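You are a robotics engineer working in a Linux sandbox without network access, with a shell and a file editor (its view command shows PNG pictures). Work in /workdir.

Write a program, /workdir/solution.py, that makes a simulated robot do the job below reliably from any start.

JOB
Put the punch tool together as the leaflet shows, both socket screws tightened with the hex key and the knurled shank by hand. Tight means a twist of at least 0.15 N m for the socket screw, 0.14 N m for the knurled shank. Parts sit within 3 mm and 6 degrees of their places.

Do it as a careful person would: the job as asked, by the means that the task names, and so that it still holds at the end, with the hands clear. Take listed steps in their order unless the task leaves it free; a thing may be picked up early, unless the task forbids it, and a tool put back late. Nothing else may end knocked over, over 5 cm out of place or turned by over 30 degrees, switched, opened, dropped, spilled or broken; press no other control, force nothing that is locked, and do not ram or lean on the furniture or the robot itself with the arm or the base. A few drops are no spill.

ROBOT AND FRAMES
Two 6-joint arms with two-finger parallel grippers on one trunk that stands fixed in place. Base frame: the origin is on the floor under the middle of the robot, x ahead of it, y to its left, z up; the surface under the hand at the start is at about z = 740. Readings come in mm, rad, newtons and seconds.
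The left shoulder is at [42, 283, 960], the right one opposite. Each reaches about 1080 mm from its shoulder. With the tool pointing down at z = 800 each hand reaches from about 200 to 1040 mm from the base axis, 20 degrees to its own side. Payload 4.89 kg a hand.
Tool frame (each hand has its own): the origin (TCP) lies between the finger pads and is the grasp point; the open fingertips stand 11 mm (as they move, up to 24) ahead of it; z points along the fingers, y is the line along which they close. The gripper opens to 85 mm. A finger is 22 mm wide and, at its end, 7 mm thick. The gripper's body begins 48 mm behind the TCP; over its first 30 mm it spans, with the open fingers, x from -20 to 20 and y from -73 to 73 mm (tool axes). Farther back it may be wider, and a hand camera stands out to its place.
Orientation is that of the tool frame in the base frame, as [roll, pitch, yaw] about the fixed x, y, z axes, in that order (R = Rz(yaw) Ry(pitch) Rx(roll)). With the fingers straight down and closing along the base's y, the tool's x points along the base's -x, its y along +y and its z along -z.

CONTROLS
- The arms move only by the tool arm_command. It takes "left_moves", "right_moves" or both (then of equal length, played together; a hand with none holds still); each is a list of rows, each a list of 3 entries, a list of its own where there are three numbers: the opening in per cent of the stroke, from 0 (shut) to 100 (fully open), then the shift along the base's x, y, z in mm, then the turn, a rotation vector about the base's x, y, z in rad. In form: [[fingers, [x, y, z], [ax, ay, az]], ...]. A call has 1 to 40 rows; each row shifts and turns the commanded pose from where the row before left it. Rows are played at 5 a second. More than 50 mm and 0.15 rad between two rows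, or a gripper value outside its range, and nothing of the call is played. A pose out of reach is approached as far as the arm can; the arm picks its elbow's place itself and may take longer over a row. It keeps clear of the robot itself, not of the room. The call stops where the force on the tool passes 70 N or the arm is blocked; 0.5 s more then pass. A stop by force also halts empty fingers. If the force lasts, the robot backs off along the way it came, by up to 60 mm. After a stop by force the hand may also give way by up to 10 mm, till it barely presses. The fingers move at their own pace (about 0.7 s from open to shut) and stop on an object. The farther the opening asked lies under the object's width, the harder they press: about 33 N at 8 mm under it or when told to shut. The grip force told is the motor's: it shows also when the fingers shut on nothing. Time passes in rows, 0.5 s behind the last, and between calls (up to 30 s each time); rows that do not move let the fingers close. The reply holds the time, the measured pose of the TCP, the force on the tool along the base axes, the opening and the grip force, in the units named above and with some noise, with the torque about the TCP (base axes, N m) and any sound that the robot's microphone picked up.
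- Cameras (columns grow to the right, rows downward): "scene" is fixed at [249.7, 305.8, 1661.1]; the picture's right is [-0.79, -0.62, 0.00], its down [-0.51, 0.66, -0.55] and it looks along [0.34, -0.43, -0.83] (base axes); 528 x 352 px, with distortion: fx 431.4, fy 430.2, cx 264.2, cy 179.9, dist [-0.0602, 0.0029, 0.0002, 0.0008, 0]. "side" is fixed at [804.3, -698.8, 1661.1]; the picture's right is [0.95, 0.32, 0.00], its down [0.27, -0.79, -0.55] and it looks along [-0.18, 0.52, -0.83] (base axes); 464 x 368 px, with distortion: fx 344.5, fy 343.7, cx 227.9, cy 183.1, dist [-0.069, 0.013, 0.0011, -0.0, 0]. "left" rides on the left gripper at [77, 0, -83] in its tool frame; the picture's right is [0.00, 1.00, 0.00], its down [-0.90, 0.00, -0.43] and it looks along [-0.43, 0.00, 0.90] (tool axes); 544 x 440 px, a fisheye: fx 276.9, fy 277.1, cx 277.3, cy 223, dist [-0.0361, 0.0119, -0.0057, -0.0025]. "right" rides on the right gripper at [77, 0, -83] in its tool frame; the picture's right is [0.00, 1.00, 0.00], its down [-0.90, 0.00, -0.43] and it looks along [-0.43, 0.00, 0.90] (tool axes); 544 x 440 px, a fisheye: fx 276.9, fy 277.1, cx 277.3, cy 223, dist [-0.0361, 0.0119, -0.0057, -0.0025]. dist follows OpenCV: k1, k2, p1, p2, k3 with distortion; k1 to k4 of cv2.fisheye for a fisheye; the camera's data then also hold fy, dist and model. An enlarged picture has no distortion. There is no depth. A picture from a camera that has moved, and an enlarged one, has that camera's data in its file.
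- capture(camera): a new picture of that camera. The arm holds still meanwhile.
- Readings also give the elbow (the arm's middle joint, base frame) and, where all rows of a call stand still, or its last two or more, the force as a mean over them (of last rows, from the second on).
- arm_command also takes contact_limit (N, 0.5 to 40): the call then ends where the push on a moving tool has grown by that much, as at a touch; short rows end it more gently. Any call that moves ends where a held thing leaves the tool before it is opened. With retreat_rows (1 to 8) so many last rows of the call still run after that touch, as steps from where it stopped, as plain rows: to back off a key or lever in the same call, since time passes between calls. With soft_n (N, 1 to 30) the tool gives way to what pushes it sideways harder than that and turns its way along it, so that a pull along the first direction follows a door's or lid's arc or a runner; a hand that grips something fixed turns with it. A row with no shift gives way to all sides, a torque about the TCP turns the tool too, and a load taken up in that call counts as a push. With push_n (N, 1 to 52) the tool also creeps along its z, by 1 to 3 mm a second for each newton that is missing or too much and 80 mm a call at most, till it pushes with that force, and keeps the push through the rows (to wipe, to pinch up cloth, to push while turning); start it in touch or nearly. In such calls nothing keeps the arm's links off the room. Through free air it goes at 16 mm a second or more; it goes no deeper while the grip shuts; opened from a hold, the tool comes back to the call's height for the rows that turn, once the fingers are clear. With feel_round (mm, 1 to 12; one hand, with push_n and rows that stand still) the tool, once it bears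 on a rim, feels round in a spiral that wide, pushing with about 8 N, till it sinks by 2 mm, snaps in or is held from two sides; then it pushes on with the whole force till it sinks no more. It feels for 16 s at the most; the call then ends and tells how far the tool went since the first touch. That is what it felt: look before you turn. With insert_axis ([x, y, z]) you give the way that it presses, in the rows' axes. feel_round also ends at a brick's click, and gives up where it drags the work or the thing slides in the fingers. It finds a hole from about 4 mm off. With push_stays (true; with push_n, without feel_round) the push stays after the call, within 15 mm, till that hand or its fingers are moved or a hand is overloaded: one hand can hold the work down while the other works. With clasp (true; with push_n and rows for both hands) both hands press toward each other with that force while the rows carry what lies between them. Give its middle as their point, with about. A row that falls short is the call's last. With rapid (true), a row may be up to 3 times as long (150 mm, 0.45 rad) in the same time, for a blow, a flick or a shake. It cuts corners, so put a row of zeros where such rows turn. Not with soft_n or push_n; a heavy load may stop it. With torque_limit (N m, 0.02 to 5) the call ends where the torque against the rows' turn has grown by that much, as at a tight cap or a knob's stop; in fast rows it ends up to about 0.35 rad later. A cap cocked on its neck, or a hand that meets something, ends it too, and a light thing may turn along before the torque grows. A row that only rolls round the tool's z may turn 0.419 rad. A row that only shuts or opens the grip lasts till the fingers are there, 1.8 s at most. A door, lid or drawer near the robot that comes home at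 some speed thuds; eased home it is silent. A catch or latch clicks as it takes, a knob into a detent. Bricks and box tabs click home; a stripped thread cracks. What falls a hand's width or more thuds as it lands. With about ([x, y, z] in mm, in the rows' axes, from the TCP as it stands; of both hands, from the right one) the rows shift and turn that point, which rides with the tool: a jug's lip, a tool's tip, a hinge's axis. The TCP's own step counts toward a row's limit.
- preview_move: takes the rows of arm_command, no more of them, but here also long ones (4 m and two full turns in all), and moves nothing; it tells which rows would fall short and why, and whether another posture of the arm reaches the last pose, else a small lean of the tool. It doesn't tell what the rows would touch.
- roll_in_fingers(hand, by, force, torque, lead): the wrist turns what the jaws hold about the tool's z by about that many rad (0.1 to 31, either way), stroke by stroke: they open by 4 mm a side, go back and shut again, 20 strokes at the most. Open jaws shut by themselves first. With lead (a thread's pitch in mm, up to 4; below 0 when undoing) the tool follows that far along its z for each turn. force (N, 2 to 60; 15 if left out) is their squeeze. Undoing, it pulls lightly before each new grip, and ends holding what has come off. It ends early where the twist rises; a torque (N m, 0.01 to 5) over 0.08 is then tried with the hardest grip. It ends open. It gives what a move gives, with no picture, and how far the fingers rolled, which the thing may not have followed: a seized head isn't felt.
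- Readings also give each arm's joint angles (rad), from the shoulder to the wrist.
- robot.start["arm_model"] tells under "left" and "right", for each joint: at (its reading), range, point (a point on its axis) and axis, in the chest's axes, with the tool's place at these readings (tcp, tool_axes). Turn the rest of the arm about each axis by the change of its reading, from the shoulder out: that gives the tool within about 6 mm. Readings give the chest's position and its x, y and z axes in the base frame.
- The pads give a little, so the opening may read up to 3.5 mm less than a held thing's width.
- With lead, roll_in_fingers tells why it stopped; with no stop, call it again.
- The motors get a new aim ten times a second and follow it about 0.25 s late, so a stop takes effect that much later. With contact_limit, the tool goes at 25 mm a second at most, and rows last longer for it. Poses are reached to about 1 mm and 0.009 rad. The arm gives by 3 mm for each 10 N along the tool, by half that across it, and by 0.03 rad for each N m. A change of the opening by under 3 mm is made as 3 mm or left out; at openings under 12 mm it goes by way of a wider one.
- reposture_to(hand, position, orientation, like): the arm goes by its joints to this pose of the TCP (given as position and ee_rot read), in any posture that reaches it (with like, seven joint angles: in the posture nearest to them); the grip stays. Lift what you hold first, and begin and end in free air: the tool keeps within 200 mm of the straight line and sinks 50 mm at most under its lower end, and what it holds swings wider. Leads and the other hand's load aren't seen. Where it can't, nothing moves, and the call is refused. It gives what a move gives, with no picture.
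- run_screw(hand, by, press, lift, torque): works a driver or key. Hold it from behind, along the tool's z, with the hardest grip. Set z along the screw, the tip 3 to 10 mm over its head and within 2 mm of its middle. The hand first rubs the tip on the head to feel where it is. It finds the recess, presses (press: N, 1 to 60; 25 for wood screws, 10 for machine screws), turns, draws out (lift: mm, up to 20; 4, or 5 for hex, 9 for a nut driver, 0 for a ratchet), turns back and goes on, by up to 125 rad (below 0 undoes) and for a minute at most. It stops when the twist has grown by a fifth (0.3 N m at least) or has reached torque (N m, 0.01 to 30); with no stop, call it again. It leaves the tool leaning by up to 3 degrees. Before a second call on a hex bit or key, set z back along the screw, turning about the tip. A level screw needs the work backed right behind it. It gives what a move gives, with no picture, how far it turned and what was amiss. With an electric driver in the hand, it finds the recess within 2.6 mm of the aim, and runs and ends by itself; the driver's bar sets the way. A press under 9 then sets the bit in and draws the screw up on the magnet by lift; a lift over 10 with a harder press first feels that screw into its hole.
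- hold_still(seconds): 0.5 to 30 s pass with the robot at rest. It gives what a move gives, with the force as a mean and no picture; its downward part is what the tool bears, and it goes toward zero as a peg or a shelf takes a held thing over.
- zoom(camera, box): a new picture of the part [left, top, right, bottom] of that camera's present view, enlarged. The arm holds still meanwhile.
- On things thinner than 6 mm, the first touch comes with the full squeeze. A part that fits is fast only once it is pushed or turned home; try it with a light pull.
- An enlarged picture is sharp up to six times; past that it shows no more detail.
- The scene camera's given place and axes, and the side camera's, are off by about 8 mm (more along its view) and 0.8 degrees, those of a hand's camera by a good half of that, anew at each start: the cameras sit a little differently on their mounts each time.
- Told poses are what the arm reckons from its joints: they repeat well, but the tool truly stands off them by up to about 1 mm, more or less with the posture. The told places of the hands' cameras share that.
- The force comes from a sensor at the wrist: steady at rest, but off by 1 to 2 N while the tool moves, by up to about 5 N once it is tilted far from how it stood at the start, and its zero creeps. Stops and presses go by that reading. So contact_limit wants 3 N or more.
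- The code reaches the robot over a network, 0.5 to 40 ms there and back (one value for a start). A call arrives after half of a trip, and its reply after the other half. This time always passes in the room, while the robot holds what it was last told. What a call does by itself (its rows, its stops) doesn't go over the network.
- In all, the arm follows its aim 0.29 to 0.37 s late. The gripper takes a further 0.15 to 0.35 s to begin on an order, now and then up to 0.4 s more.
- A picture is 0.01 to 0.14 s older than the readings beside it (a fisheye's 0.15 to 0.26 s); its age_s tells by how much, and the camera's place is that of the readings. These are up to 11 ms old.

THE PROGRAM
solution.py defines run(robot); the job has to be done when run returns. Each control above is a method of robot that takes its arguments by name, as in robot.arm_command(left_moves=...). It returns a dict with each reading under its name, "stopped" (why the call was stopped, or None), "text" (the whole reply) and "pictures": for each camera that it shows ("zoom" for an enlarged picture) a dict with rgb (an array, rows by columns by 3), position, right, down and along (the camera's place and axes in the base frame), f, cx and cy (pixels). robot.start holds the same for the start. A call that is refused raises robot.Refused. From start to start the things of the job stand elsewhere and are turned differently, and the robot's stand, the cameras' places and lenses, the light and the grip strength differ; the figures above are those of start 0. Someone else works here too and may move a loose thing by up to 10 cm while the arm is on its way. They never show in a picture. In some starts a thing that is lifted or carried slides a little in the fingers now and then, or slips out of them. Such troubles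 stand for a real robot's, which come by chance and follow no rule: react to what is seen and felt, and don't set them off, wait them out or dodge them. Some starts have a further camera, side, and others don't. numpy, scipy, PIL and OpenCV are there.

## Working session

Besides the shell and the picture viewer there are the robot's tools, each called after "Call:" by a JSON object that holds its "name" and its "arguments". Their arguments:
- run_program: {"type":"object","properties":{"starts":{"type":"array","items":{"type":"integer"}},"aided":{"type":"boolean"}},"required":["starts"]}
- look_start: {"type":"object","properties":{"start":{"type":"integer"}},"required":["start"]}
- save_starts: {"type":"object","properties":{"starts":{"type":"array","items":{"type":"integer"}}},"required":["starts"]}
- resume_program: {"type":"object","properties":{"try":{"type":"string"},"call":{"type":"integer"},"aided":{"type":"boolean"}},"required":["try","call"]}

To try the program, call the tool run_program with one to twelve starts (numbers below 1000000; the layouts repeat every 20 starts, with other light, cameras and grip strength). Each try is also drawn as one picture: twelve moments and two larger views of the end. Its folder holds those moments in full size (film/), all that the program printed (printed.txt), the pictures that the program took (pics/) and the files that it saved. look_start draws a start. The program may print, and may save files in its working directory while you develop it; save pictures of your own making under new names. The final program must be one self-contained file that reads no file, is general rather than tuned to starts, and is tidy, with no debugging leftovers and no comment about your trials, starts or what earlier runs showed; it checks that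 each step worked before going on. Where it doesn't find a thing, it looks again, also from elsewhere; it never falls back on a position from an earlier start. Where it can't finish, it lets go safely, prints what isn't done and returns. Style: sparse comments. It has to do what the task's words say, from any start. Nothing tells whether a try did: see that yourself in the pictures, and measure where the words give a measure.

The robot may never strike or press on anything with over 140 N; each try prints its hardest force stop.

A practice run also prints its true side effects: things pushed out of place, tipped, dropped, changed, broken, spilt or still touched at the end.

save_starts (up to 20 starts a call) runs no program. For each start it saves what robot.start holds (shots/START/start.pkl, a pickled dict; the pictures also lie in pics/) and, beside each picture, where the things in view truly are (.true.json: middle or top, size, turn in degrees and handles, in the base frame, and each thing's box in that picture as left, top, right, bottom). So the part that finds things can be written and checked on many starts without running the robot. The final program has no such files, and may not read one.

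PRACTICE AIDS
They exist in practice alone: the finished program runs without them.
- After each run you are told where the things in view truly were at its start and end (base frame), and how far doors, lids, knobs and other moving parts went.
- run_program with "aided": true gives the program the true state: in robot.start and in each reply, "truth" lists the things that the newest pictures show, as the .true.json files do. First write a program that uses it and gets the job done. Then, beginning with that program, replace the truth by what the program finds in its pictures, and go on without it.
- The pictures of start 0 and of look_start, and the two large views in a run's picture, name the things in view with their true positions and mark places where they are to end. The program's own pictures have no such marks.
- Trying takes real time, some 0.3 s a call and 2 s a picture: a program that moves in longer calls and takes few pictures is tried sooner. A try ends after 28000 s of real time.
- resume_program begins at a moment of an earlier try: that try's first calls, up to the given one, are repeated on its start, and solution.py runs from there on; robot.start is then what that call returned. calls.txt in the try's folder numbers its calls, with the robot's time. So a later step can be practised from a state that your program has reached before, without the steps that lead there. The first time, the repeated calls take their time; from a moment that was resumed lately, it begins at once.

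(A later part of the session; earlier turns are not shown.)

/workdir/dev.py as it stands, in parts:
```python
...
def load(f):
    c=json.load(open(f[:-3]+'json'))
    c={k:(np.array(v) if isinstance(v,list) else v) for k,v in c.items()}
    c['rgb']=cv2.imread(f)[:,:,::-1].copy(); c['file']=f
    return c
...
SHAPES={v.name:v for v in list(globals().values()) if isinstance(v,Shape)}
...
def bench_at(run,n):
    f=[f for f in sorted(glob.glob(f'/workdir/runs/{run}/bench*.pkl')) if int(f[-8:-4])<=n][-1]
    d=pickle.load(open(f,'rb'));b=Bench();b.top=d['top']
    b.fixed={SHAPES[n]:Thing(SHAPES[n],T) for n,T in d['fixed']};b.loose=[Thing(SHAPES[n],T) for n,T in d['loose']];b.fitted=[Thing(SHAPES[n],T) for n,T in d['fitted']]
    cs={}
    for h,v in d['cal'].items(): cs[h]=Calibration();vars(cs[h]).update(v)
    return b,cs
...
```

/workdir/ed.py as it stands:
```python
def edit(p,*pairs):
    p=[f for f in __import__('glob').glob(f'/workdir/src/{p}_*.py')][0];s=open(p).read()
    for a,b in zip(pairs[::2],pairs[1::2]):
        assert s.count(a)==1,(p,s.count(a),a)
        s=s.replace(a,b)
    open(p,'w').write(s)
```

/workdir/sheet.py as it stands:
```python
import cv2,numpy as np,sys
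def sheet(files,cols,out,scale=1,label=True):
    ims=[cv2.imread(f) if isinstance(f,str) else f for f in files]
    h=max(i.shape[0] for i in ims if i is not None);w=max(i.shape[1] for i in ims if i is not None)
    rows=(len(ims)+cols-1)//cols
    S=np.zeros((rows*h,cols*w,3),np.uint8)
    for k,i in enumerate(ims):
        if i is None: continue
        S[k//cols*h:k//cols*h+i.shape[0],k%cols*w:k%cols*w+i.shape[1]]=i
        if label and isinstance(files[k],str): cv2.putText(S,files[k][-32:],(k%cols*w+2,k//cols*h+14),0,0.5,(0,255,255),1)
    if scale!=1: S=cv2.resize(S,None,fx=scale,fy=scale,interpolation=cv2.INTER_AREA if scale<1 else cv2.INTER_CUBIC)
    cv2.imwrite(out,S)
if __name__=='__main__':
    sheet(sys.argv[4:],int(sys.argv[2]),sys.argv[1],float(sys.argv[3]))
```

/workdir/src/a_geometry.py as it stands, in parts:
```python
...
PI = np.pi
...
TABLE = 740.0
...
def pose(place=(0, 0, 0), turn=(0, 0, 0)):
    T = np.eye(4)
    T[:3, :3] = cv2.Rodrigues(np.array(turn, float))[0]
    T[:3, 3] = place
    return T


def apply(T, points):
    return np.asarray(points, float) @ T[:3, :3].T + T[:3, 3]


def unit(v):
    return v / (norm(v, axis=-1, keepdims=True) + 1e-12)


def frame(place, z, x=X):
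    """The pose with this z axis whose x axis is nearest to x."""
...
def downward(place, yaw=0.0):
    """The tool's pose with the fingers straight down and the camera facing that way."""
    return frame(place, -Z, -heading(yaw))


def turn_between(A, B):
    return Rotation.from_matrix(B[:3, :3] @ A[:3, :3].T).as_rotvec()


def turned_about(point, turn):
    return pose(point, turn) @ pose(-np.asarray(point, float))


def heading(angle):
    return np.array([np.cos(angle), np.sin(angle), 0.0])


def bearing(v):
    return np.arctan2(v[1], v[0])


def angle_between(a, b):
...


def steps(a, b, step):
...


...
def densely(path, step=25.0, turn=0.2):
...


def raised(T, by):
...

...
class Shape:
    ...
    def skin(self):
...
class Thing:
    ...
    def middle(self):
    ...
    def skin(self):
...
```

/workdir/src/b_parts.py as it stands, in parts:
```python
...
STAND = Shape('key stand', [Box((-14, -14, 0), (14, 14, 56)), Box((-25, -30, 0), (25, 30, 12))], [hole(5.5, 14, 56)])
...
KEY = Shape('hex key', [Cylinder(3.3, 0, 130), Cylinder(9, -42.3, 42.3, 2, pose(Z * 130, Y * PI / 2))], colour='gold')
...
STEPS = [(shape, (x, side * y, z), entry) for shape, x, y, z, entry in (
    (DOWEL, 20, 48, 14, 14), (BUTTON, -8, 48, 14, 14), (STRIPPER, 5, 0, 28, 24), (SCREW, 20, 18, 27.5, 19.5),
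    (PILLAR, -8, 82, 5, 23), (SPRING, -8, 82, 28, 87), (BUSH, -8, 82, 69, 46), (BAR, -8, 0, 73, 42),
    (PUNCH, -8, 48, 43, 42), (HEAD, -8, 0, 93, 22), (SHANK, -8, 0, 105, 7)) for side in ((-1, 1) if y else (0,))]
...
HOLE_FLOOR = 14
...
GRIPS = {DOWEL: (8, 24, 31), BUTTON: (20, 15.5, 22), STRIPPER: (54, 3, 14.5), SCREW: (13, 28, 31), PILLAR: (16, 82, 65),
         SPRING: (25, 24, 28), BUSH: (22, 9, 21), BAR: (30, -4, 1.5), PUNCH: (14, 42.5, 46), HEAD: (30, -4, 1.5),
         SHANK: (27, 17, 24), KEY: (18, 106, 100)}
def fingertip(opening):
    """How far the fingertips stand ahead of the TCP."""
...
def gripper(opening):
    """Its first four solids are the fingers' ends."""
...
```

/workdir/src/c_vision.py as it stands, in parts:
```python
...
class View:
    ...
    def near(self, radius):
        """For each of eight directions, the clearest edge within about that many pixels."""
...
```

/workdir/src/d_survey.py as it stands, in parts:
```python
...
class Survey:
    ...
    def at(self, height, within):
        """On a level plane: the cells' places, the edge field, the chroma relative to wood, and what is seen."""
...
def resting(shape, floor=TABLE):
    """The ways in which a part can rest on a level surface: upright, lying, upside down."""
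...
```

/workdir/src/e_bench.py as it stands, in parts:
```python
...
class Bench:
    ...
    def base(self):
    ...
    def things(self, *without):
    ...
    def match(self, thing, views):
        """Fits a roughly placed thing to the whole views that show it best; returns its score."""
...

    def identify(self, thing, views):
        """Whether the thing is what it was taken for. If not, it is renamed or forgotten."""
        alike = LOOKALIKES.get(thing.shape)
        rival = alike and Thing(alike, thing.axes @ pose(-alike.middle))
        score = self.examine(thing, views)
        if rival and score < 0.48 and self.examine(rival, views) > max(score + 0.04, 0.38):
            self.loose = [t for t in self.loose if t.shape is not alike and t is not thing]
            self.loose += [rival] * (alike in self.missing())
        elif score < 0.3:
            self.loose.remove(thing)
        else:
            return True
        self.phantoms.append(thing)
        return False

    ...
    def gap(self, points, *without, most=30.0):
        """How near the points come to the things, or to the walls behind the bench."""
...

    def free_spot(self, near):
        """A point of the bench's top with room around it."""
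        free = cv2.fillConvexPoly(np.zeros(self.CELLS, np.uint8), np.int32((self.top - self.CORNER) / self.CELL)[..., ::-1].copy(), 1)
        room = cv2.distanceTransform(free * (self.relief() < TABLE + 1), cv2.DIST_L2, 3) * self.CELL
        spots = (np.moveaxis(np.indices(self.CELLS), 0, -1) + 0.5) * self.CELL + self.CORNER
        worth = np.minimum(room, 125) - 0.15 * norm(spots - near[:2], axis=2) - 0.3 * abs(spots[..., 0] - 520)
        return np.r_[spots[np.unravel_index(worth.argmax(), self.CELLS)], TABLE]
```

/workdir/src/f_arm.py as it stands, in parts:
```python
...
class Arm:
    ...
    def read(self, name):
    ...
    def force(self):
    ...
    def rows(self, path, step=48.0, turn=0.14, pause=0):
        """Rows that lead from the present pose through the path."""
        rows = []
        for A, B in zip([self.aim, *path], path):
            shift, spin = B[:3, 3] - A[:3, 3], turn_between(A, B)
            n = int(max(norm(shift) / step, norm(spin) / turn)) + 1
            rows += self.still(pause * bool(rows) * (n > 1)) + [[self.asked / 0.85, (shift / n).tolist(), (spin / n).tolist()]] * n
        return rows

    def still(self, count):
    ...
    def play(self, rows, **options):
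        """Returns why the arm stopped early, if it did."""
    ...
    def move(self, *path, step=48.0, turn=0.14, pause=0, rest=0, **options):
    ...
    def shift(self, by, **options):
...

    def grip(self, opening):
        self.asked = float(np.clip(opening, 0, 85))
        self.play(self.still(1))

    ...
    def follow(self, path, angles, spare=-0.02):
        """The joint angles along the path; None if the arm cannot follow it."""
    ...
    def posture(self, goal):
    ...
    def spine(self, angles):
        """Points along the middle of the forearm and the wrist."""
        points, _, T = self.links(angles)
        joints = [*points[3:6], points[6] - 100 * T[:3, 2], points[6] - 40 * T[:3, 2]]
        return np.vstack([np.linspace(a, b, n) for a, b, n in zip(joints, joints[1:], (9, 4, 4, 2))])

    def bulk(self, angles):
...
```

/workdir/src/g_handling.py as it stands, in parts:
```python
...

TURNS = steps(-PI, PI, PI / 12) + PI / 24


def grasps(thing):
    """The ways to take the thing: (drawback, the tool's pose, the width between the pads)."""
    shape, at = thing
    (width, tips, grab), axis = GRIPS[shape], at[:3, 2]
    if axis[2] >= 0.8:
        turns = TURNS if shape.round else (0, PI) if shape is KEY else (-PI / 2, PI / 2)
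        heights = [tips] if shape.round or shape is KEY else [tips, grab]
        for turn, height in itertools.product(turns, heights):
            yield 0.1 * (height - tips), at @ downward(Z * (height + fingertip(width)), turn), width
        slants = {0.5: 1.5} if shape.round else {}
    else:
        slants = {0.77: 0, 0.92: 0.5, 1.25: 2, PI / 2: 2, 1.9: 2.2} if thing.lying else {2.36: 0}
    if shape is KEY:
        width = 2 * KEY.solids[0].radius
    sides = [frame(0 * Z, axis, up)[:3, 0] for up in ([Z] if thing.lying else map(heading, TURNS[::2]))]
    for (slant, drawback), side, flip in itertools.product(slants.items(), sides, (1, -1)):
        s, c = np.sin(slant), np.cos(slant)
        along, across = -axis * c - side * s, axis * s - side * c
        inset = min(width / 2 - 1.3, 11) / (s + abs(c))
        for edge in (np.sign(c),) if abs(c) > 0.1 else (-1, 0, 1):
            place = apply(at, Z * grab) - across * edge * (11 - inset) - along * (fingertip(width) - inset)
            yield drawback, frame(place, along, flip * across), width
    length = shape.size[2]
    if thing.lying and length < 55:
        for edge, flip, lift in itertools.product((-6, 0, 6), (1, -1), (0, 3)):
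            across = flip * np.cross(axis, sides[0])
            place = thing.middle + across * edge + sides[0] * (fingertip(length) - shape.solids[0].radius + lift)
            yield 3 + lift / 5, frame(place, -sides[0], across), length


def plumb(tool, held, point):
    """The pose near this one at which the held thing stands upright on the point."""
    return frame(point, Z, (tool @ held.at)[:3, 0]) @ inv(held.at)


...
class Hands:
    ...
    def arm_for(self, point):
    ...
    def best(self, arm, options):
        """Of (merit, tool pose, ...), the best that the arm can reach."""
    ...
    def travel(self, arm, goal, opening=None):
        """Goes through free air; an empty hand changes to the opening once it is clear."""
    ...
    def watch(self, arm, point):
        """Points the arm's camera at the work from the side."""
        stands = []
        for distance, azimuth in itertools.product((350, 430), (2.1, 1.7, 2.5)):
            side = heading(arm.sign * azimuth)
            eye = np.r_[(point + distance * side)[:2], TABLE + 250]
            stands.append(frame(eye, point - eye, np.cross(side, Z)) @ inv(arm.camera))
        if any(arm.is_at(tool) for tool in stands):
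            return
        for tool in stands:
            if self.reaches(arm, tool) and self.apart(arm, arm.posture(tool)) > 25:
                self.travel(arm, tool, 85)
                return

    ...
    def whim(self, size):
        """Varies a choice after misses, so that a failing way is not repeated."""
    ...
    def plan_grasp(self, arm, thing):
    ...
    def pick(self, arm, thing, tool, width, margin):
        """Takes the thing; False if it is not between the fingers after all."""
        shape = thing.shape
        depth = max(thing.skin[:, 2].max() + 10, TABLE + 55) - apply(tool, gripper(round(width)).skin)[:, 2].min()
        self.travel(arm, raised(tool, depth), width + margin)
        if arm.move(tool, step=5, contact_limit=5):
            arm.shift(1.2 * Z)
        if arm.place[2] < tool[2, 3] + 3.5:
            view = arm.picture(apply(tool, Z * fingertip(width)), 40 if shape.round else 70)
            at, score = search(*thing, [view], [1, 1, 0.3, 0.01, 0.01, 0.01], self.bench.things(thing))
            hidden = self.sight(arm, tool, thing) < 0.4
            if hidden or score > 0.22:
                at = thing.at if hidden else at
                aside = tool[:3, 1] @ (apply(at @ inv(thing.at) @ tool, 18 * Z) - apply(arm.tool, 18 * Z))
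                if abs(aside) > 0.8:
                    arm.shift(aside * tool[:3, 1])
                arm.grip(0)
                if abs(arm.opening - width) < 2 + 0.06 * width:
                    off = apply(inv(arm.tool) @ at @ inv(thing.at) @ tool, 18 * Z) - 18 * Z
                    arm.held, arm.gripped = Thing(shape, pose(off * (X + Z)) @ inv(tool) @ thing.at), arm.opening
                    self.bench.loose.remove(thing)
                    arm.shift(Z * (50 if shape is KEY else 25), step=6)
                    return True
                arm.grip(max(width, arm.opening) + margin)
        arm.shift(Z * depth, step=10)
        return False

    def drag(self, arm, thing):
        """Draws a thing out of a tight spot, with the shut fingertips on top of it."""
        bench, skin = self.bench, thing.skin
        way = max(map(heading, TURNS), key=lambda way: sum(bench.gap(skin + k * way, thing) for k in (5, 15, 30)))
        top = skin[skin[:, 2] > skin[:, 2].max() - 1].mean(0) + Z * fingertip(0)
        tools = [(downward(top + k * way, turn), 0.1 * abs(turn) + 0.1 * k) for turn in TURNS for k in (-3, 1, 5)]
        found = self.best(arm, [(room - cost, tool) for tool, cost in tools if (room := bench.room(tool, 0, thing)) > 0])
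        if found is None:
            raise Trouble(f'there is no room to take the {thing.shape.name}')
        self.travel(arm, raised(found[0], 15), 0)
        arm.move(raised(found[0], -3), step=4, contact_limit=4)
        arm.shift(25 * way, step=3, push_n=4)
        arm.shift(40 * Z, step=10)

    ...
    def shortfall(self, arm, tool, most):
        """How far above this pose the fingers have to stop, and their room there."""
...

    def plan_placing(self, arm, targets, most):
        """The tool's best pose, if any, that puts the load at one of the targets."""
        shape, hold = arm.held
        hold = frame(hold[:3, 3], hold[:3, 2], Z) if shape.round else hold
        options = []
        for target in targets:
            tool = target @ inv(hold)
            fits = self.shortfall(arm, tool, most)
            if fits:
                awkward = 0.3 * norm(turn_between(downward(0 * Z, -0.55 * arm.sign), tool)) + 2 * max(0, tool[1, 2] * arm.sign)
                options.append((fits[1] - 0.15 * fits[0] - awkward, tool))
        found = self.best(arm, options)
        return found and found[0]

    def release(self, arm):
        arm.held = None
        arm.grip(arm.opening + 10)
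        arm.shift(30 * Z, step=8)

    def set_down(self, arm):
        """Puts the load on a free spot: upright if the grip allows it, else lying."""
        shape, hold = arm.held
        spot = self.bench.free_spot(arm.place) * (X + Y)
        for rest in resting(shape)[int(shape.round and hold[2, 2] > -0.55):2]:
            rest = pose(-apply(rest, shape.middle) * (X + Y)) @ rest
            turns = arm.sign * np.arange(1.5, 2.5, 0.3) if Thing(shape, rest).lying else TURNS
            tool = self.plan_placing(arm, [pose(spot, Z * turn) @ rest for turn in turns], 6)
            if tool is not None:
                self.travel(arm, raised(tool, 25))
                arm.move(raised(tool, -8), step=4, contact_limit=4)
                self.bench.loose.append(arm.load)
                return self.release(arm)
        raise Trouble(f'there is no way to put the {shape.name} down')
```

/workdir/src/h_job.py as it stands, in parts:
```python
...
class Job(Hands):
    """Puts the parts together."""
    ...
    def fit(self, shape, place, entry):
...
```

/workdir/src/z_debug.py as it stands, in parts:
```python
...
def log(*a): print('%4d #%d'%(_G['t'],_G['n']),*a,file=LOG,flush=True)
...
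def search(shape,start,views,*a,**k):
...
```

View /tmp/drag.png

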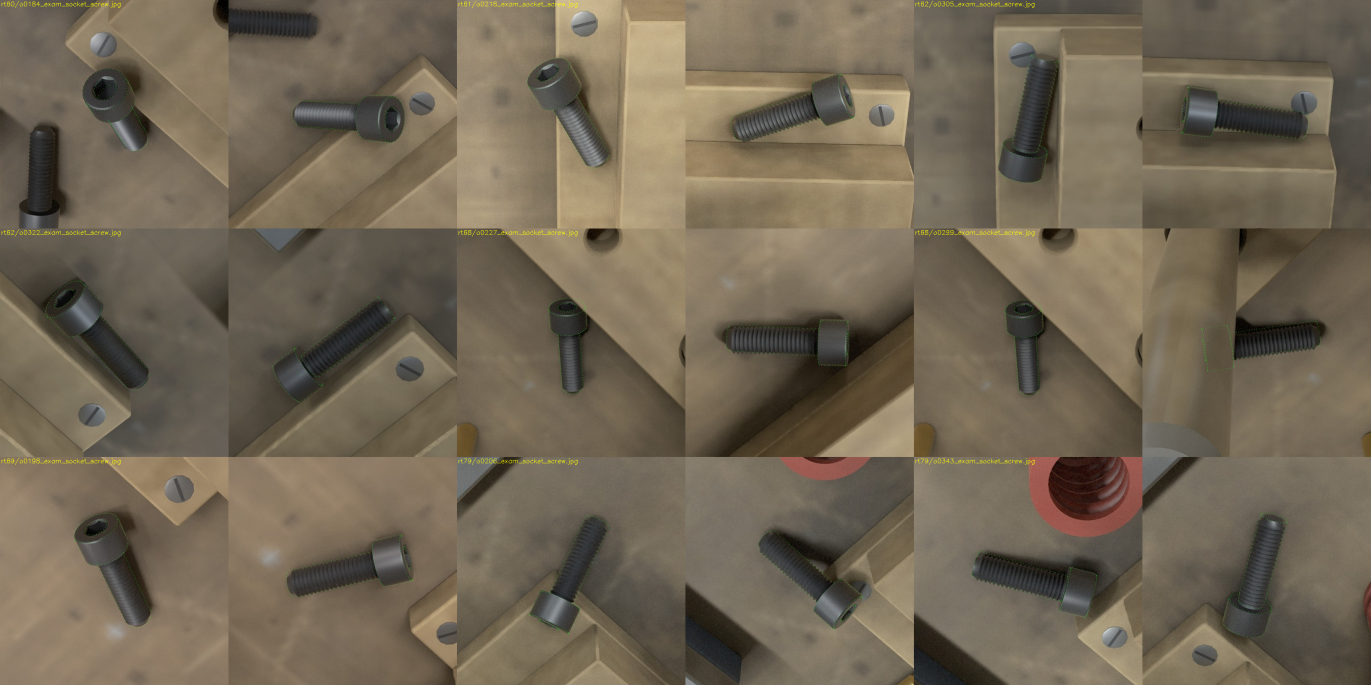

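```bash
cd /workdir && python3 - <<'E'
from ed import edit
edit('f',
'''    def bear(self, force, zero):
        """Pushes down with that force. The arm bends outward under it, which would jam a tight fit."""
        felt, outward = self.force - zero, heading(bearing(self.place - apply(self.chest, self.model['point'][0])))
        aside = 0.22 * felt * (X + Y) - 0.07 * (force - felt[2]) * outward
''','''    def outward(self, place):
        return bearing(place - apply(self.chest, self.model['point'][0]))

    def neutral(self, place):
        """The pose with the fingers down and the wrist in the middle of its range."""
        return downward(place, self.outward(place) + 0.2 * self.sign)

    def bear(self, force, zero):
        """Pushes down with that force. The arm bends outward under it, which would jam a tight fit."""
        felt = self.force - zero
        aside = 0.22 * felt * (X + Y) - 0.07 * (force - felt[2]) * heading(self.outward(self.place))
''',
"self.follow([downward(goal[:3, 3]), raised","self.follow([self.neutral(goal[:3, 3]), raised")
edit('g',
'''    def reaches(self, arm, tool):
        angles = arm.posture(tool)
        if angles is None:
            return False
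        spine = arm.spine(angles)
        return spine[:, 2].min() > TABLE + 95 and self.bench.gap(spine, most=80) > 60
''','''    def clears(self, arm, angles, margin=85):
        """Whether the forearm and the wrist keep off the things in this posture."""
        spine = arm.spine(angles)
        return spine[:, 2].min() > TABLE + 10 + margin and self.bench.gap(spine, most=100) > margin

    def reaches(self, arm, tool):
        angles = arm.posture(tool)
        return angles is not None and self.clears(arm, angles)
''',
'''        for shares in ([], [0.5], [0, 1]):
            way = [start, *(downward(start[:3, 3] * (1 - k) + goal[:3, 3] * k) for k in shares), goal]
            level = self.bench.level(np.vstack(points), densely(way))
            path = [raised(T, max(0, level - T[2, 3])) for T in way] + [goal]
            postures = arm.follow(path, arm.read('joint angles'))
            if postures:
''','''        for higher, shares in itertools.product((0, 70, 150), ([], [0.5], [0, 1])):
            way = [start, *(arm.neutral(start[:3, 3] * (1 - k) + goal[:3, 3] * k) for k in shares), goal]
            level = self.bench.level(np.vstack(points), densely(way)) + higher
            path = [raised(T, max(0, level - T[2, 3])) for T in way] + [goal]
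            postures = arm.follow(path, arm.read('joint angles'))
            if postures and (higher > 100 or all(self.clears(arm, angles, 75) for angles in postures)):
''')
E
cat > t16.py <<'E'
# all lying things examined in runs: which grasps have room?
from dev import *
import re
class R: start=pickle.load(open('shots/0/start.pkl','rb'))
def cases(pat):
    for d in sorted(glob.glob(f'runs/{pat}*')):
        run=d[5:];seen=[];taken=[]
        for l in open(d+'/log.txt'):
            m=re.match(r' *\d+ #(\d+) (examine|pick \w+) <([a-z ]+) \[(.*?)\] z\[(.*?)\]>.* (\S+)$',l)
            if not m: continue
            p,z=(np.array(m[i].split(),float) for i in (4,5))
            th=Thing(SHAPES[m[3]],frame(p,z))
            if m[2]!='examine':
                if m[6]=='True': taken.append(th)
                continue
            if not th.lying or float(m[6])<.3 or any(norm(p-q)<4 for q in seen): continue
            seen.append(p);b,_=bench_at(run,int(m[1]))
            b.loose=[t for t in b.loose if not any(t.shape is o.shape and norm(t.middle-o.middle)<12 for o in taken+[th])]+[th]
            n=min(i for i,s in enumerate(STEPS) if s[0] is th.shape)
            b.fitted=[Thing(s,b.base@pose(pl)) for s,pl,_ in STEPS[:n]]
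            yield run,int(m[1]),b,th
if __name__=='__main__':
  for pat in sys.argv[1:]:
    for run,n,b,th in cases(pat):
        j=Job(R);j.bench=b;arm=j.arm_for(th.middle);t0=time.time()
        g=j.plan_grasp(arm,th);o='NONE'
        if g:
            arm.held=Thing(th.shape,inv(g[0])@th.at);arm.readings[arm.side+'_opening']=g[1];h=arm.held.at
            o='a%.2f cam%+d roll%.1f w%d m%d'%(np.arccos(-h[2,2]),np.sign(h[0,2]),g[0][2,1],g[1],g[2])
            b.loose.remove(th)
            if h[2,2]<-.5:
              for s,pl,e in STEPS:
                if s is th.shape:
                    T=j.plan_placing(arm,[b.base@pose(pl,Z*k) for k in TURNS],e-6)
                    o+=' | '+('none' if T is None else 'az%.1f sh%.0f'%(bearing(T[:3,2]),j.shortfall(arm,T,40)[0]))
        print(run[9:],n,th.shape.name[-5:],th.middle.round(),'h%.1f'%bearing(th.at[:3,2]),o,'%.1fs'%(time.time()-t0))
E
python3 t16.py 020 021 022
```

```text
23 222 screw [668.  25. 745.] h-0.6 a1.57 cam-1 roll-0.0 w13 m14 0.6s
23 237 screw [514. 116. 745.] h1.5 a1.57 cam-1 roll0.0 w13 m14 0.4s
23 591 shank [ 575. -335.  754.] h2.0 a0.77 cam+1 roll-0.0 w27 m14 | az3.1 sh0 0.7s
26 202 screw [688. -47. 745.] h-2.4 a0.92 cam-1 roll-0.0 w13 m14 | az-0.5 sh6 | az-0.5 sh6 1.6s
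40 189 screw [673.  -8. 752.] h2.7 NONE 0.2s
40 206 screw [672. -45. 745.] h-0.9 a1.57 cam-1 roll-0.0 w13 m14 0.6s
40 221 screw [517.  63. 745.] h1.5 a1.57 cam-1 roll0.0 w13 m14 0.5s
40 242 screw [677. -21. 745.] h3.1 a1.57 cam+1 roll0.1 w35 m7 0.3s
44 80 l pin [642. 103. 745.] h-1.4 a0.77 cam-1 roll0.0 w8 m14 | az-0.5 sh0 | az-0.5 sh0 0.8s
44 139 l pin [642. 102. 745.] h1.6 a1.90 cam+1 roll0.0 w8 m14 0.2s
44 154 l pin [519. 548. 746.] h2.4 a1.57 cam+1 roll0.0 w8 m14 0.4s
44 237 l pin [435. 193. 757.] h-3.0 NONE 0.2s
44 254 l pin [433. 186. 755.] h-3.0 NONE 0.2s
44 275 l pin [434. 186. 759.] h-3.0 NONE 0.3s
44 377 l pin [448. 197. 744.] h-3.1 NONE 0.2s
44 394 l pin [432. 196. 748.] h-3.0 NONE 0.2s
44 411 l pin [437. 190. 756.] h-3.1 NONE 0.2s
44 428 l pin [442. 198. 752.] h-2.9 NONE 0.2s
44 445 l pin [470. 180. 756.] h-1.5 NONE 0.2s
44 462 l pin [446. 194. 745.] h-3.1 NONE 0.2s
46 198 screw [688. -46. 745.] h-2.4 a0.92 cam-1 roll-0.0 w13 m14 | az-0.5 sh6 | az-0.5 sh6 1.7s
46 561 shank [ 466. -409.  754.] h0.1 a0.77 cam-1 roll0.0 w27 m14 | az0.5 sh0 0.6s
46 578 shank [ 416. -349.  754.] h-0.6 a0.77 cam-1 roll-0.0 w27 m14 | az0.5 sh0 0.6s
51 180 screw [611. 248. 745.] h1.1 a1.57 cam-1 roll0.0 w13 m14 0.6s
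51 195 screw [506. 185. 745.] h1.5 a1.57 cam-1 roll0.0 w13 m14 0.4s
51 216 screw [634. 149. 744.] h-2.1 NONE 0.2s
51 233 screw [623. 154. 745.] h-2.0 a0.77 cam+1 roll0.0 w13 m7 | az-2.9 sh4 | az-2.9 sh4 1.5s
57 185 screw [565. 107. 745.] h-0.8 a1.25 cam-1 roll0.0 w13 m7 0.4s
57 199 screw [447. 116. 745.] h1.5 a1.57 cam-1 roll0.0 w13 m14 0.4s
57 219 screw [585. 141. 745.] h-2.1 NONE 0.2s
57 236 screw [575. 146. 744.] h-2.0 a0.77 cam+1 roll0.0 w13 m7 | az-2.9 sh4 | az3.1 sh4 1.3s
57 608 shank [ 380. -248.  753.] h-2.6 a1.57 cam+1 roll0.0 w27 m14 0.3s
57 622 shank [ 498. -337.  754.] h-2.4 a0.77 cam+1 roll0.0 w27 m14 | az3.1 sh0 0.6s
59 82 l pin [633. 199. 745.] h-1.5 NONE 0.2s
59 99 l pin [626. 205. 744.] h-1.8 a1.57 cam+1 roll-0.0 w8 m7 0.4s
59 141 l pin [631. 203. 744.] h-1.7 NONE 0.2s
59 158 l pin [617. 205. 745.] h-1.7 a0.77 cam-1 roll0.0 w8 m7 | az-0.5 sh0 | az-0.5 sh0 1.3s
59 219 l pin [620. 207. 743.] h-1.6 a1.57 cam+1 roll0.0 w8 m7 0.6s
60 184 screw [672.  -8. 752.] h2.7 NONE 0.2s
60 201 screw [672. -45. 746.] h-0.9 a1.57 cam-1 roll0.0 w13 m14 0.6s
60 215 screw [514.  68. 746.] h1.5 a1.57 cam-1 roll0.0 w13 m14 0.5s
60 235 screw [676. -22. 746.] h3.1 a1.57 cam-1 roll0.1 w35 m7 0.3s
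61 218 screw [680. 102. 758.] h-2.7 NONE 0.2s
61 235 screw [706.  63. 745.] h-2.3 a0.77 cam-1 roll0.0 w13 m14 | az-0.5 sh4 | az-0.5 sh4 1.6s
62 185 screw [693. -72. 745.] h2.7 a1.57 cam+1 roll0.0 w13 m14 0.6s
62 199 screw [514.  63. 745.] h2.4 a0.77 cam+1 roll0.0 w13 m14 | az-2.6 sh4 | az-2.6 sh4 1.4s
62 282 screw [531.  62. 745.] h-0.0 a0.77 cam-1 roll0.0 w13 m14 | az-0.5 sh4 | az-0.5 sh4 1.3s
62 305 screw [669.   6. 757.] h-0.2 NONE 0.2s
62 322 screw [664. -12. 745.] h-0.1 NONE 0.2s
62 339 screw [663. -24. 746.] h0.1 a1.57 cam-1 roll0.1 w35 m14 0.4s
62 353 screw [512.  64. 745.] h1.5 a1.57 cam-1 roll0.0 w13 m14 0.5s
64 182 screw [642. 101. 745.] h-1.4 a0.77 cam-1 roll0.0 w13 m7 | az-0.5 sh4 | az-0.5 sh4 1.7s
64 202 screw [743. 210. 746.] h-2.0 a0.92 cam+1 roll0.0 w13 m14 | az3.1 sh6 | az3.1 sh6 1.8s
65 208 screw [640. -58. 745.] h1.8 a1.57 cam+1 roll0.0 w13 m14 0.7s
67 184 screw [623. 213. 745.] h1.1 a1.57 cam+1 roll0.2 w35 m14 0.3s
67 198 screw [517. 186. 745.] h1.5 a1.57 cam-1 roll0.0 w13 m14 0.4s
67 232 screw [676.  80. 745.] h-1.1 a0.77 cam-1 roll0.0 w13 m14 | az-0.5 sh4 | az-0.5 sh4 1.6s
68 191 screw [699. 175. 746.] h1.7 a1.57 cam+1 roll0.2 w35 m14 0.3s
68 205 screw [466. 213. 745.] h1.5 a1.57 cam-1 roll0.0 w13 m14 0.5s
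68 227 screw [704. 266. 745.] h-2.3 NONE 0.2s
68 317 screw [715. 273. 745.] h-2.2 a1.57 cam+1 roll0.2 w35 m14 0.6s
68 332 screw [525. 544. 745.] h1.5 a1.57 cam-1 roll-0.0 w13 m14 0.4s
68 346 screw [524. 554. 745.] h1.5 a1.57 cam-1 roll0.0 w13 m14 0.5s
69 198 screw [737.  24. 746.] h2.7 NONE 0.3s
69 215 screw [737.  15. 746.] h2.9 a0.92 cam+1 roll-0.0 w13 m7 | az-2.6 sh6 | az-2.6 sh6 1.9s
70 220 screw [683.  -4. 745.] h1.8 a1.25 cam+1 roll-0.0 w13 m14 0.7s
79 206 screw [638.  98. 752.] h0.2 NONE 0.2s
79 223 screw [632. 199. 746.] h-1.4 a1.57 cam+1 roll-0.1 w35 m14 0.3s
79 237 screw [476. 206. 745.] h2.4 a0.77 cam+1 roll0.0 w13 m14 | az-2.9 sh4 | az-2.9 sh4 1.3s
79 319 screw [ 470. -203.  746.] h0.2 a0.77 cam-1 roll-0.0 w13 m14 | az0.5 sh4 | az0.5 sh4 1.3s
79 343 screw [626. 100. 746.] h0.5 NONE 0.2s
79 360 screw [621.  98. 745.] h0.6 NONE 0.3s
79 377 screw [611.  96. 746.] h0.7 a1.57 cam+1 roll0.2 w35 m14 0.7s
79 391 screw [476. 196. 745.] h1.5 a1.57 cam-1 roll0.0 w13 m14 0.5s
```

```bash
cd /workdir && cat > lowers.py <<'E'
import sys,re,glob,collections
D=collections.defaultdict(list)
for d in sorted(sum([glob.glob(f'runs/{a}*') for a in sys.argv[1:]],[])):
    pushes=0
    for l in open(d+'/log.txt'):
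        w=l.split()
        if len(w)<3: continue
        if w[2]=='>fit': part=w[4] if w[4]!='plate' else w[3]
        if w[2]=='>tighten': part='key'
        if w[2]=='gauge': pushes=0
        if 'push_n' in l: pushes+=1
        if w[2]=='lower':
            x=float(w[-1])-float(re.findall(r'\] (-?[\d.]+)',l)[-1]);D[part].append((x,pushes,d.split('start')[1]))
for k,v in D.items():
    print(k,len(v),'free',sum(p==0 for x,p,s in v),'| pushed:',' '.join('%s:%.0f/%d'%(s,x,p) for x,p,s in v if p)[:260])
E
python3 lowers.py 020 021 022
```

```text
pin 37 free 0 | pushed: 23:9/3 23:7/3 26:8/3 26:9/3 40:8/3 40:7/3 41:0/3 41:9/3 44:9/3 44:10/3 46:6/3 46:6/3 51:-0/3 51:5/3 57:5/3 57:6/3 59:8/3 60:8/3 60:7/3 61:0/3 61:7/3 62:5/3 62:7/3 64:5/3 64:5/3 65:9/3 65:8/3 67:1/3 67:7/3 68:0/3 68:5/3 69:0/3 69:-0/3 70:6/3 70:-0/3 79:6/3 79:9
button 36 free 0 | pushed: 23:4/3 23:12/3 23:8/3 26:11/3 26:8/3 40:8/3 40:6/3 41:6/3 41:8/3 46:8/3 46:7/3 51:5/3 51:8/3 57:9/3 57:5/3 60:8/3 60:6/3 61:7/3 61:6/3 62:8/3 62:8/3 64:7/3 64:4/3 65:9/3 65:5/3 67:8/3 67:7/3 68:7/3 68:12/3 68:9/3 69:7/3 69:8/3 70:6/3 70:8/3 79:6/3 79:9/3
stripper 17 free 15 | pushed: 23:-1/2 79:-0/2
screw 41 free 30 | pushed: 62:10/3 62:10/3 62:11/3 62:11/3 62:11/3 65:2/3 79:15/3 79:15/3 79:15/3 79:15/3 79:15/3
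key 7 free 6 | pushed: 23:1/3
pillar 12 free 12 | pushed: 
spring 12 free 11 | pushed: 57:2/3
bush 12 free 12 | pushed: 
bar 6 free 1 | pushed: 23:7/3 46:16/3 57:16/3 60:17/3 62:16/3
punch 9 free 8 | pushed: 62:3/3
head 4 free 3 | pushed: 57:1/3
shank 3 free 3 | pushed: 
```

```bash
cd /workdir && python3 - <<'E'
from ed import edit
edit('f',
'''        return np.vstack([np.linspace(a, b, n) for a, b, n in zip(joints, joints[1:], (9, 4, 4, 2))])
''','''        links = zip(joints, joints[1:], (15, 6, 5, 3))
        return np.vstack([np.linspace(a + 25 * unit(a - b), b, count) for a, b, count in links])
''',
'''            rows += self.still(pause * bool(rows) * (n > 1)) + [[self.asked / 0.85, (shift / n).tolist(), (spin / n).tolist()]] * n
''','''            if rows and n > 1:
                rows += self.still(pause)
            rows += [[self.asked / 0.85, (shift / n).tolist(), (spin / n).tolist()]] * n
''',
'''    def grip(self, opening):''','''    def grope(self):
        """Feels round for a hole under the load."""
        self.play(self.still(3), push_n=8, feel_round=3, insert_axis=[0, 0, -1])

    def grip(self, opening):''')
edit('e',
'''    def free_spot(self, near):
        """A point of the bench's top with room around it."""
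        free = cv2.fillConvexPoly(np.zeros(self.CELLS, np.uint8), np.int32((self.top - self.CORNER) / self.CELL)[..., ::-1].copy(), 1)
''','''    def free_spots(self, near):
        """Points of the bench's top with room around them, the handiest first."""
        outline = np.int32((self.top - self.CORNER) / self.CELL)[..., ::-1].copy()
        free = cv2.fillConvexPoly(np.zeros(self.CELLS, np.uint8), outline, 1)
''',
'''        worth = np.minimum(room, 125) - 0.15 * norm(spots - near[:2], axis=2) - 0.3 * abs(spots[..., 0] - 520)
        return np.r_[spots[np.unravel_index(worth.argmax(), self.CELLS)], TABLE]
''','''        worth = np.minimum(room, 100) - 0.15 * norm(spots - near[:2], axis=2) - 0.3 * abs(spots[..., 0] - 500)
        for _ in range(6):
            spot = spots[np.unravel_index(worth.argmax(), self.CELLS)]
            worth[norm(spots - spot, axis=2) < 90] = -np.inf
            yield np.r_[spot, TABLE]
''',
'''        else:
            return True
        self.phantoms.append(thing)
''','''        else:
            if thing.shape is KEY:
                self.place_stand(thing, views)
            return True
        self.phantoms.append(thing)
''',
'''    def identify(self, thing, views):''','''    def place_stand(self, key, views):
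        """Fits the stand about the key that stands in it."""
        if not key.lying and abs(key.at[2, 3] - TABLE - HOLE_FLOOR) < 6:
            start = pose((*apply(key.at, 21 * Z)[:2], TABLE), Z * bearing(self.base[:3, 0]))
            self.fixed[STAND] = Thing(STAND, search(STAND, start, views, [1.2, 1.2, 0.3, 0.002, 0.002, 0.05], [key])[0])

    def identify(self, thing, views):''')
s=open('src/g_handling.py').read()
a=s.index('def grasps(thing):');b=s.index('def plumb(')
s=s[:a]+'''def slanted(thing, side, slant, height, width):
    """The tool's poses that take a round thing with a corner of the pads, at this angle to its axis."""
    axis, s, c = thing.at[:3, 2], np.sin(slant), np.cos(slant)
    along, across = -axis * c - side * s, axis * s - side * c
    inset = min(width / 2 - 1.3, 11) / (s + abs(c))
    for edge, flip in itertools.product((np.sign(c),) if abs(c) > 0.1 else (-1, 0, 1), (-1, 1)):
        place = apply(thing.at, Z * height) - across * edge * (11 - inset) - along * (fingertip(width) - inset)
        yield frame(place, along, flip * across)


def grasps(thing):
    """The ways to take the thing: (drawback, the tool's pose, the width between the pads)."""
    shape, at = thing
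    (width, tips, grab), axis = GRIPS[shape], at[:3, 2]
    if axis[2] >= 0.8:
        turns = TURNS if shape.round else (0, PI) if shape is KEY else (-PI / 2, PI / 2)
        heights = [tips] if shape.round or shape is KEY else [tips, grab]
        for turn, height in itertools.product(turns, heights):
            yield 0.1 * (height - tips), at @ downward(Z * (height + fingertip(width)), turn), width
        slants = {0.5: 1.5} if shape.round else {}
    else:
        slants = {0.77: 0, 0.92: 0.5, 1.25: 2, PI / 2: 2, 1.9: 2.2, 2.25: 2.4} if thing.lying else {2.36: 0}
    if not (shape.round or shape is KEY):
        return
    length, shaft = shape.size[2], 2 * shape.solids[0].radius
    holds = [(drawback, slant, grab, shaft if shape is KEY else width) for slant, drawback in slants.items()]
    sides = [frame(0 * Z, axis, up)[:3, 0] for up in ([Z] if thing.lying else map(heading, TURNS[::2]))]
    if thing.lying and length < 55:
        holds += [(drawback + 0.6, slant, 7, shaft) for slant, drawback in slants.items() if slant > 1]
        for edge, flip, lift in itertools.product((-6, 0, 6), (1, -1), (0, 3)):
            across = flip * np.cross(axis, sides[0])
            place = thing.middle + across * edge + sides[0] * (fingertip(length) - shaft / 2 + lift)
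            yield 3 + lift / 5, frame(place, -sides[0], across), length
    for (drawback, slant, height, width), side in itertools.product(holds, sides):
        for tool in slanted(thing, side, slant, height, width):
            hides_foot = slant < 1 and tool[:3, 0] @ axis > 0
            yield drawback + 0.9 * hides_foot, tool, width


'''+s[b:]
a=s.index('    def plan_placing(')
s=s[:a]+'''    def plan_placing(self, arm, targets, most):
        """The tool's best pose, if any, that puts the load at one of the targets."""
        shape, hold = arm.held
        hold = frame(hold[:3, 3], hold[:3, 2], Z) if shape.round else hold
        options = []
        for target in targets:
            tool = target @ inv(hold)
            fits = self.shortfall(arm, tool, most)
            if fits:
                short, room = fits
                awkward = 0.3 * norm(turn_between(downward(0 * Z, -0.55 * arm.sign), tool))
                awkward += 2 * max(0, tool[1, 2] * arm.sign)
                # The load can only slide between the pads, so the other hand should look along their axis.
                watched = abs(tool[:3, 1] @ heading(-arm.sign * WATCH_FROM[0]))
                options.append((room - 0.15 * short - awkward + watched + self.whim(0.3), tool))
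        found = self.best(arm, options)
        return found and found[0]

    def release(self, arm):
        arm.held = None
        arm.grip(arm.opening + 10)
        arm.shift(30 * Z, step=8)

    def handy(self, thing):
        """Whether the thing can be taken in the best grip, even if it rolls a little."""
        _, tool, width = min(grasps(thing), key=lambda grasp: grasp[0])
        tools = [turned_about(thing.middle, Z * turn) @ tool for turn in (0, -0.25, 0.25)]
        return all(self.bench.room(T, width + 14) > 1 and self.reaches(self.arm_for(thing.middle), T) for T in tools)

    def plan_setting_down(self, arm):
        """The tool's pose that puts the load on a free spot, from where it can be taken in a better grip."""
        shape, hold = arm.held
        rests = [pose(-apply(rest, shape.middle) * (X + Y)) @ rest for rest in resting(shape, 0)[:2]]
        if hold[2, 2] > -0.55 or shape.size[2] > 2 * shape.size[0]:
            rests.reverse()
        spots = list(self.bench.free_spots(arm.place))
        for rest, spot in itertools.product(rests, spots):
            targets = [pose(spot, Z * turn) @ rest for turn in TURNS[::2]]
            tool = self.plan_placing(arm, [at for at in targets if self.handy(Thing(shape, at))], 6)
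            if tool is not None:
                return tool
        return downward(spots[0] + Z * max(25, arm.held.skin[:, 2].max()))

    def set_down(self, arm):
        tool = self.plan_setting_down(arm)
        self.travel(arm, raised(tool, 25))
        arm.move(raised(tool, -8), step=4, contact_limit=4)
        self.bench.loose.append(arm.load)
        self.release(arm)
'''
open('src/g_handling.py','w').write(s)
edit('g',
"TURNS = steps(-PI, PI, PI / 12) + PI / 24\n","TURNS = steps(-PI, PI, PI / 12) + PI / 24\nWATCH_FROM = (2.1, 1.7, 2.5)\n",
"itertools.product((350, 430), (2.1, 1.7, 2.5))","itertools.product((350, 430), WATCH_FROM)",
"def clears(self, arm, angles, margin=85):","def clears(self, arm, angles, margin=64):",
"> TABLE + 10 + margin and self.bench.gap(spine, most=100) > margin","> TABLE + 30 + margin and self.bench.gap(spine, most=80) > margin",
"self.clears(arm, angles, 75)","self.clears(arm, angles, 57)",
'''        way = max(map(heading, TURNS), key=lambda way: sum(bench.gap(skin + k * way, thing) for k in (5, 15, 30)))
        top = skin[skin[:, 2] > skin[:, 2].max() - 1].mean(0) + Z * fingertip(0)
        tools = [(downward(top + k * way, turn), 0.1 * abs(turn) + 0.1 * k) for turn in TURNS for k in (-3, 1, 5)]
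        found = self.best(arm, [(room - cost, tool) for tool, cost in tools if (room := bench.room(tool, 0, thing)) > 0])
''','''        way = max(map(heading, TURNS),
                  key=lambda way: sum(bench.gap(skin + k * way, thing, most=60) for k in (5, 15, 30)) + self.whim(15))
        top = skin[skin[:, 2] > skin[:, 2].max() - 1].mean(0) + Z * fingertip(0)
        options = []
        for turn, ahead in itertools.product(TURNS, (-3, 1, 5)):
            tool = downward(top + ahead * way, turn)
            room = bench.room(tool, 0, thing)
            options += [(room - 0.1 * abs(turn) - 0.1 * ahead + self.whim(0.5), tool)] * int(room > 0)
        found = self.best(arm, options)
''',
'''        arm.shift(25 * way, step=3, push_n=4)
''','''        arm.play(arm.still(6) + arm.rows([pose(25 * way) @ arm.aim], step=2), push_n=7)
''')
E
python3 t16.py 020 021_start5 022 | awk '{$NF="";print}' | column -c 200
```

```text
bash: column: command not found
```

```bash
cd /workdir && sed -i "s/print(run\[9:\],n,th.shape.name\[-5:\].*/print(run[9:],n,th.shape.name[-5:-3],o,end=';  ',flush=True)/; s/ cam%+d roll%.1f w%d m%d'%(np.arccos(-h\[2,2\]),np.sign(h\[0,2\]),g\[0\]\[2,1\],/ c%+d w%d m%d'%(np.arccos(-h[2,2]),np.sign(h[0,2]),/" t16.py && python3 - <<'E'
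s=open('t16.py').read()
s=s.replace("""        print(run[9:]""","""            else:
                arm.readings[arm.side+'_position']=g[0][:3,3];t0=time.time()
                T=j.plan_setting_down(arm)@h;o+=' >(%d,%d)h%.1f z%.1f %.0fs'%(*T[:2,3],bearing(T[:3,2]),T[2,2],time.time()-t0)
        print(run[9:]""")
open('t16.py','w').write(s)
E
python3 t16.py 020 021_start5 022
```

```text
23 222 sc a1.57 c-1 w13 m14 >(492,97)h-0.8 z0.1 1s;  23 237 sc a0.92 c-1 w13 m14 | az-0.5 sh6 | az-0.5 sh6;  23 591 sh a0.77 c-1 w27 m14 | az0.5 sh0;  26 202 sc a0.92 c-1 w13 m14 | az-0.5 sh6 | az-0.5 sh6;  51 180 sc a1.57 c-1 w13 m14 >(492,227)h-0.8 z0.1 1s;  51 195 sc a1.57 c-1 w13 m14 >(492,217)h-0.8 z0.1 1s;  51 216 sc NONE;  51 233 sc a0.77 c-1 w13 m7 | az-0.5 sh4 | az-0.5 sh4;  57 185 sc a1.25 c-1 w13 m7 >(468,99)h-0.3 z0.1 1s;  57 199 sc a0.92 c-1 w13 m14 | az-0.5 sh6 | az-0.5 sh6;  57 219 sc NONE;  57 236 sc a0.77 c-1 w13 m7 | az-0.5 sh4 | az-0.5 sh4;  57 608 sh a1.57 c+1 w27 m14 >(499,-287)h-1.8 z-0.0 0s;  57 622 sh a0.77 c-1 w27 m14 | az0.5 sh0;  59 82 l  NONE;  59 99 l  a1.57 c+1 w8 m7 >(518,191)h2.4 z0.0 0s;  59 141 l  NONE;  59 158 l  a0.77 c-1 w8 m7 | az-0.5 sh0 | az-0.5 sh0;  59 219 l  a1.57 c+1 w8 m7 >(518,191)h2.4 z0.0 0s;  60 184 sc NONE;  60 201 sc a1.57 c-1 w13 m14 >(492,47)h-0.8 z0.1 1s;  60 215 sc a0.92 c-1 w13 m14 | az-0.5 sh6 | az-0.5 sh6;  60 235 sc a1.57 c-1 w35 m7 >(492,22)h0.8 z0.1 1s;  61 218 sc NONE;  61 235 sc a0.77 c-1 w13 m14 | az-0.5 sh4 | az-0.5 sh4;  62 185 sc a1.57 c+1 w13 m14 >(521,39)h-2.9 z0.1 1s;  62 199 sc a0.77 c-1 w13 m14 | az-0.5 sh4 | az-0.5 sh4;  62 282 sc a0.77 c-1 w13 m14 | az-0.5 sh4 | az-0.5 sh4;  62 305 sc NONE;  62 322 sc NONE;  62 339 sc a1.57 c-1 w35 m14 >(492,22)h0.8 z0.1 1s;  62 353 sc a0.92 c-1 w13 m14 | az-0.5 sh6 | az-0.5 sh6;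  64 182 sc a0.77 c-1 w13 m7 | az-0.5 sh4 | az-0.5 sh4;  64 202 sc a0.92 c-1 w13 m14 | az-0.5 sh6 | az-0.5 sh6;  65 208 sc a1.57 c+1 w13 m14 >(521,109)h-2.9 z0.1 0s;  67 184 sc a1.25 c-1 w7 m14 >(488,199)h-0.3 z0.1 1s;  67 198 sc a1.57 c-1 w13 m14 >(492,217)h-0.8 z0.1 1s;  67 232 sc a0.77 c-1 w13 m14 | az-0.5 sh4 | az-0.5 sh4;  68 191 sc a1.57 c+1 w35 m14 >(468,200)h0.3 z0.1 1s;  68 205 sc a0.92 c-1 w13 m14 | az-0.5 sh6 | az-0.5 sh6;  68 227 sc NONE;  68 317 sc a1.57 c+1 w35 m14 >(499,271)h-1.8 z0.1 0s;  68 332 sc a1.57 c-1 w13 m14 >(488,559)h-0.3 z0.1 0s;  68 346 sc a1.57 c-1 w13 m14 >(488,579)h-0.3 z0.1 0s;  69 198 sc a1.25 c+1 w7 m14 >(521,89)h-2.9 z0.1 1s;  69 215 sc a0.92 c+1 w13 m7 | az-2.6 sh6 | az-2.6 sh6;  70 220 sc a0.92 c-1 w13 m14 | az-0.5 sh6 | az-0.5 sh6;  79 206 sc NONE;  79 223 sc a1.57 c+1 w35 m14 >(517,217)h-2.4 z0.1 1s;  79 237 sc a0.77 c-1 w13 m14 | az-0.5 sh4 | az-0.5 sh4;  79 319 sc a0.77 c-1 w13 m14 | az0.5 sh4 | az0.5 sh4;  79 343 sc a1.90 c-1 w7 m14 >(482,197)h-0.8 z0.1 1s;  79 360 sc a1.57 c-1 w7 m7 >(472,127)h-0.8 z0.1 1s;  79 377 sc a1.57 c-1 w7 m14 >(472,127)h-0.8 z0.1 1s;  79 391 sc a0.92 c-1 w13 m14 | az-0.5 sh6 | az-0.5 sh6;  
```

```bash
cd /workdir && cat > t17.py <<'E'
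from t16 import *
import collections
for pat in sys.argv[1:]:
  for run,n,b,th in cases(pat):
    j=Job(R);j.bench=b;arm=j.arm_for(th.middle)
    if j.plan_grasp(arm,th): continue
    o=collections.defaultdict(set)
    for d,tool,w in grasps(th):
        sk=gripper(round(w+4)).skins;f,bd=apply(tool,np.vstack(sk[:4])),apply(tool,np.vstack(sk[4:]));bd=np.vstack([bd,bd[::3]+50*Z])
        why=[t.shape.name.split()[-1][:3].upper()+'%.0f'%t.gap(f) for t in b.things(th) if t.gap(f)<.4]+[t.shape.name.split()[-1][:3]+'%.0f'%t.gap(bd) for t in b.things(th) if t.gap(bd)<4]+['TAB']*int(f[:,2].min()<TABLE-1)+['tab']*int(bd[:,2].min()<TABLE+4)
        o['%d/%.2f'%(w,angle_between(-tool[:3,2],th.at[:3,2]))].add('+'.join(why) or 'arm')
    print(run[9:],n,' '.join(k+':'+min(v,key=len) for k,v in o.items()))
E
python3 t17.py 021_start5 022
```

```text
51 216 35/1.57:RAC-10+rac2 13/0.77:RAC-6 13/0.92:RAC-6 13/1.25:RAC-7 13/1.57:RAC-3 13/1.90:RAC-6+rac1 13/2.25:RAC-9+rac-8+pil-6+pil-5 7/1.25:RAC-15 7/1.57:RAC-12 7/1.90:RAC-14+rac-1+pil-6 7/2.25:RAC-16+rac-15+pil-8+pil-6
57 219 35/1.57:RAC-9+rac3 13/0.77:RAC-7+rac3 13/0.92:RAC-8+rac4 13/1.25:RAC-9 13/1.57:RAC-7 13/1.90:RAC-7+rac1 13/2.25:RAC-10+rac-8+pil-6+pil-6 7/1.25:RAC-15 7/1.57:RAC-12 7/1.90:RAC-14+rac-1+pil-6+pil-3 7/2.25:RAC-16+rac-10+pil-6+pil-7
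59 82 38/1.57:TAB 8/0.77:RAC-8 8/0.92:RAC-8 8/1.25:RAC-8 8/1.57:RAC-9 8/1.90:RAC-9+rac2+scr1 8/2.25:RAC-8+rac-8+key-8+scr-3
59 141 38/1.57:rac-0+TAB 8/0.77:RAC-5+rac2 8/0.92:RAC-5 8/1.25:RAC-6 8/1.57:RAC-5 8/1.90:RAC-5+rac2+pil1 8/2.25:RAC-6+rac-7+key2+pil1+scr-3
60 184 35/1.57:TAB 13/0.77:RAC-3 13/0.92:RAC-2 13/1.25:RAC-2 13/1.57:RAC-5 13/1.90:RAC-3 13/2.25:RAC-2+lea-1+rac-1+pun-1+pun-2+tab 7/1.25:RAC-5+TAB 7/1.57:RAC-6 7/1.90:RAC-5+pun-3+pun-3 7/2.25:RAC-5+lea-12+rac1+pun-2+pun-3+tab
61 218 35/1.57:RAC-9 13/0.77:RAC-4 13/0.92:RAC-4 13/1.25:RAC-7 13/1.57:RAC-7 13/1.90:RAC-3 13/2.25:RAC-5 7/1.25:RAC-12 7/1.57:RAC-9 7/1.90:RAC-9 7/2.25:RAC-10+rac4
62 305 35/1.57:RAC-8 13/0.77:RAC-11 13/0.92:RAC-11 13/1.25:RAC-11 13/1.57:RAC-13 13/1.90:RAC-11 13/2.25:RAC-11 7/1.25:RAC-12 7/1.57:RAC-13 7/1.90:RAC-12 7/2.25:RAC-12
62 322 35/1.57:RAC-3 13/0.77:RAC-6+rac1 13/0.92:RAC-6+rac2 13/1.25:RAC-6 13/1.57:RAC-6 13/1.90:RAC-6+rac1 13/2.25:RAC-6+bas1+rac-6 7/1.25:RAC-5 7/1.57:RAC-6 7/1.90:RAC-6 7/2.25:RAC-5+bas1
68 227 35/1.57:RAC-1+pil2 13/0.77:RAC-11+rac-2+pil2 13/0.92:RAC-9+rac2+pil-4 13/1.25:RAC-6+pil-7 13/1.57:RAC-9+pil-1+pil-7 13/1.90:RAC-12+pil-2+pil-6+pun2 13/2.25:RAC-9+rac3+pil-1+pun-3 7/1.25:pil1+pil-7+pun1 7/1.57:pil1+pun-2+TAB 7/1.90:pil1+pun-3 7/2.25:pun-3
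79 206 35/1.57:TAB 13/0.77:RAC-3 13/0.92:RAC-2 13/1.25:RAC-3 13/1.57:RAC-6 13/1.90:RAC-4+spr-4 13/2.25:RAC-3+bas-4+pla-1+spr-5+tab 7/1.25:spr3+TAB 7/1.57:spr1 7/1.90:bas-1+pla2+spr3 7/2.25:bas-14+pla2+tab
```

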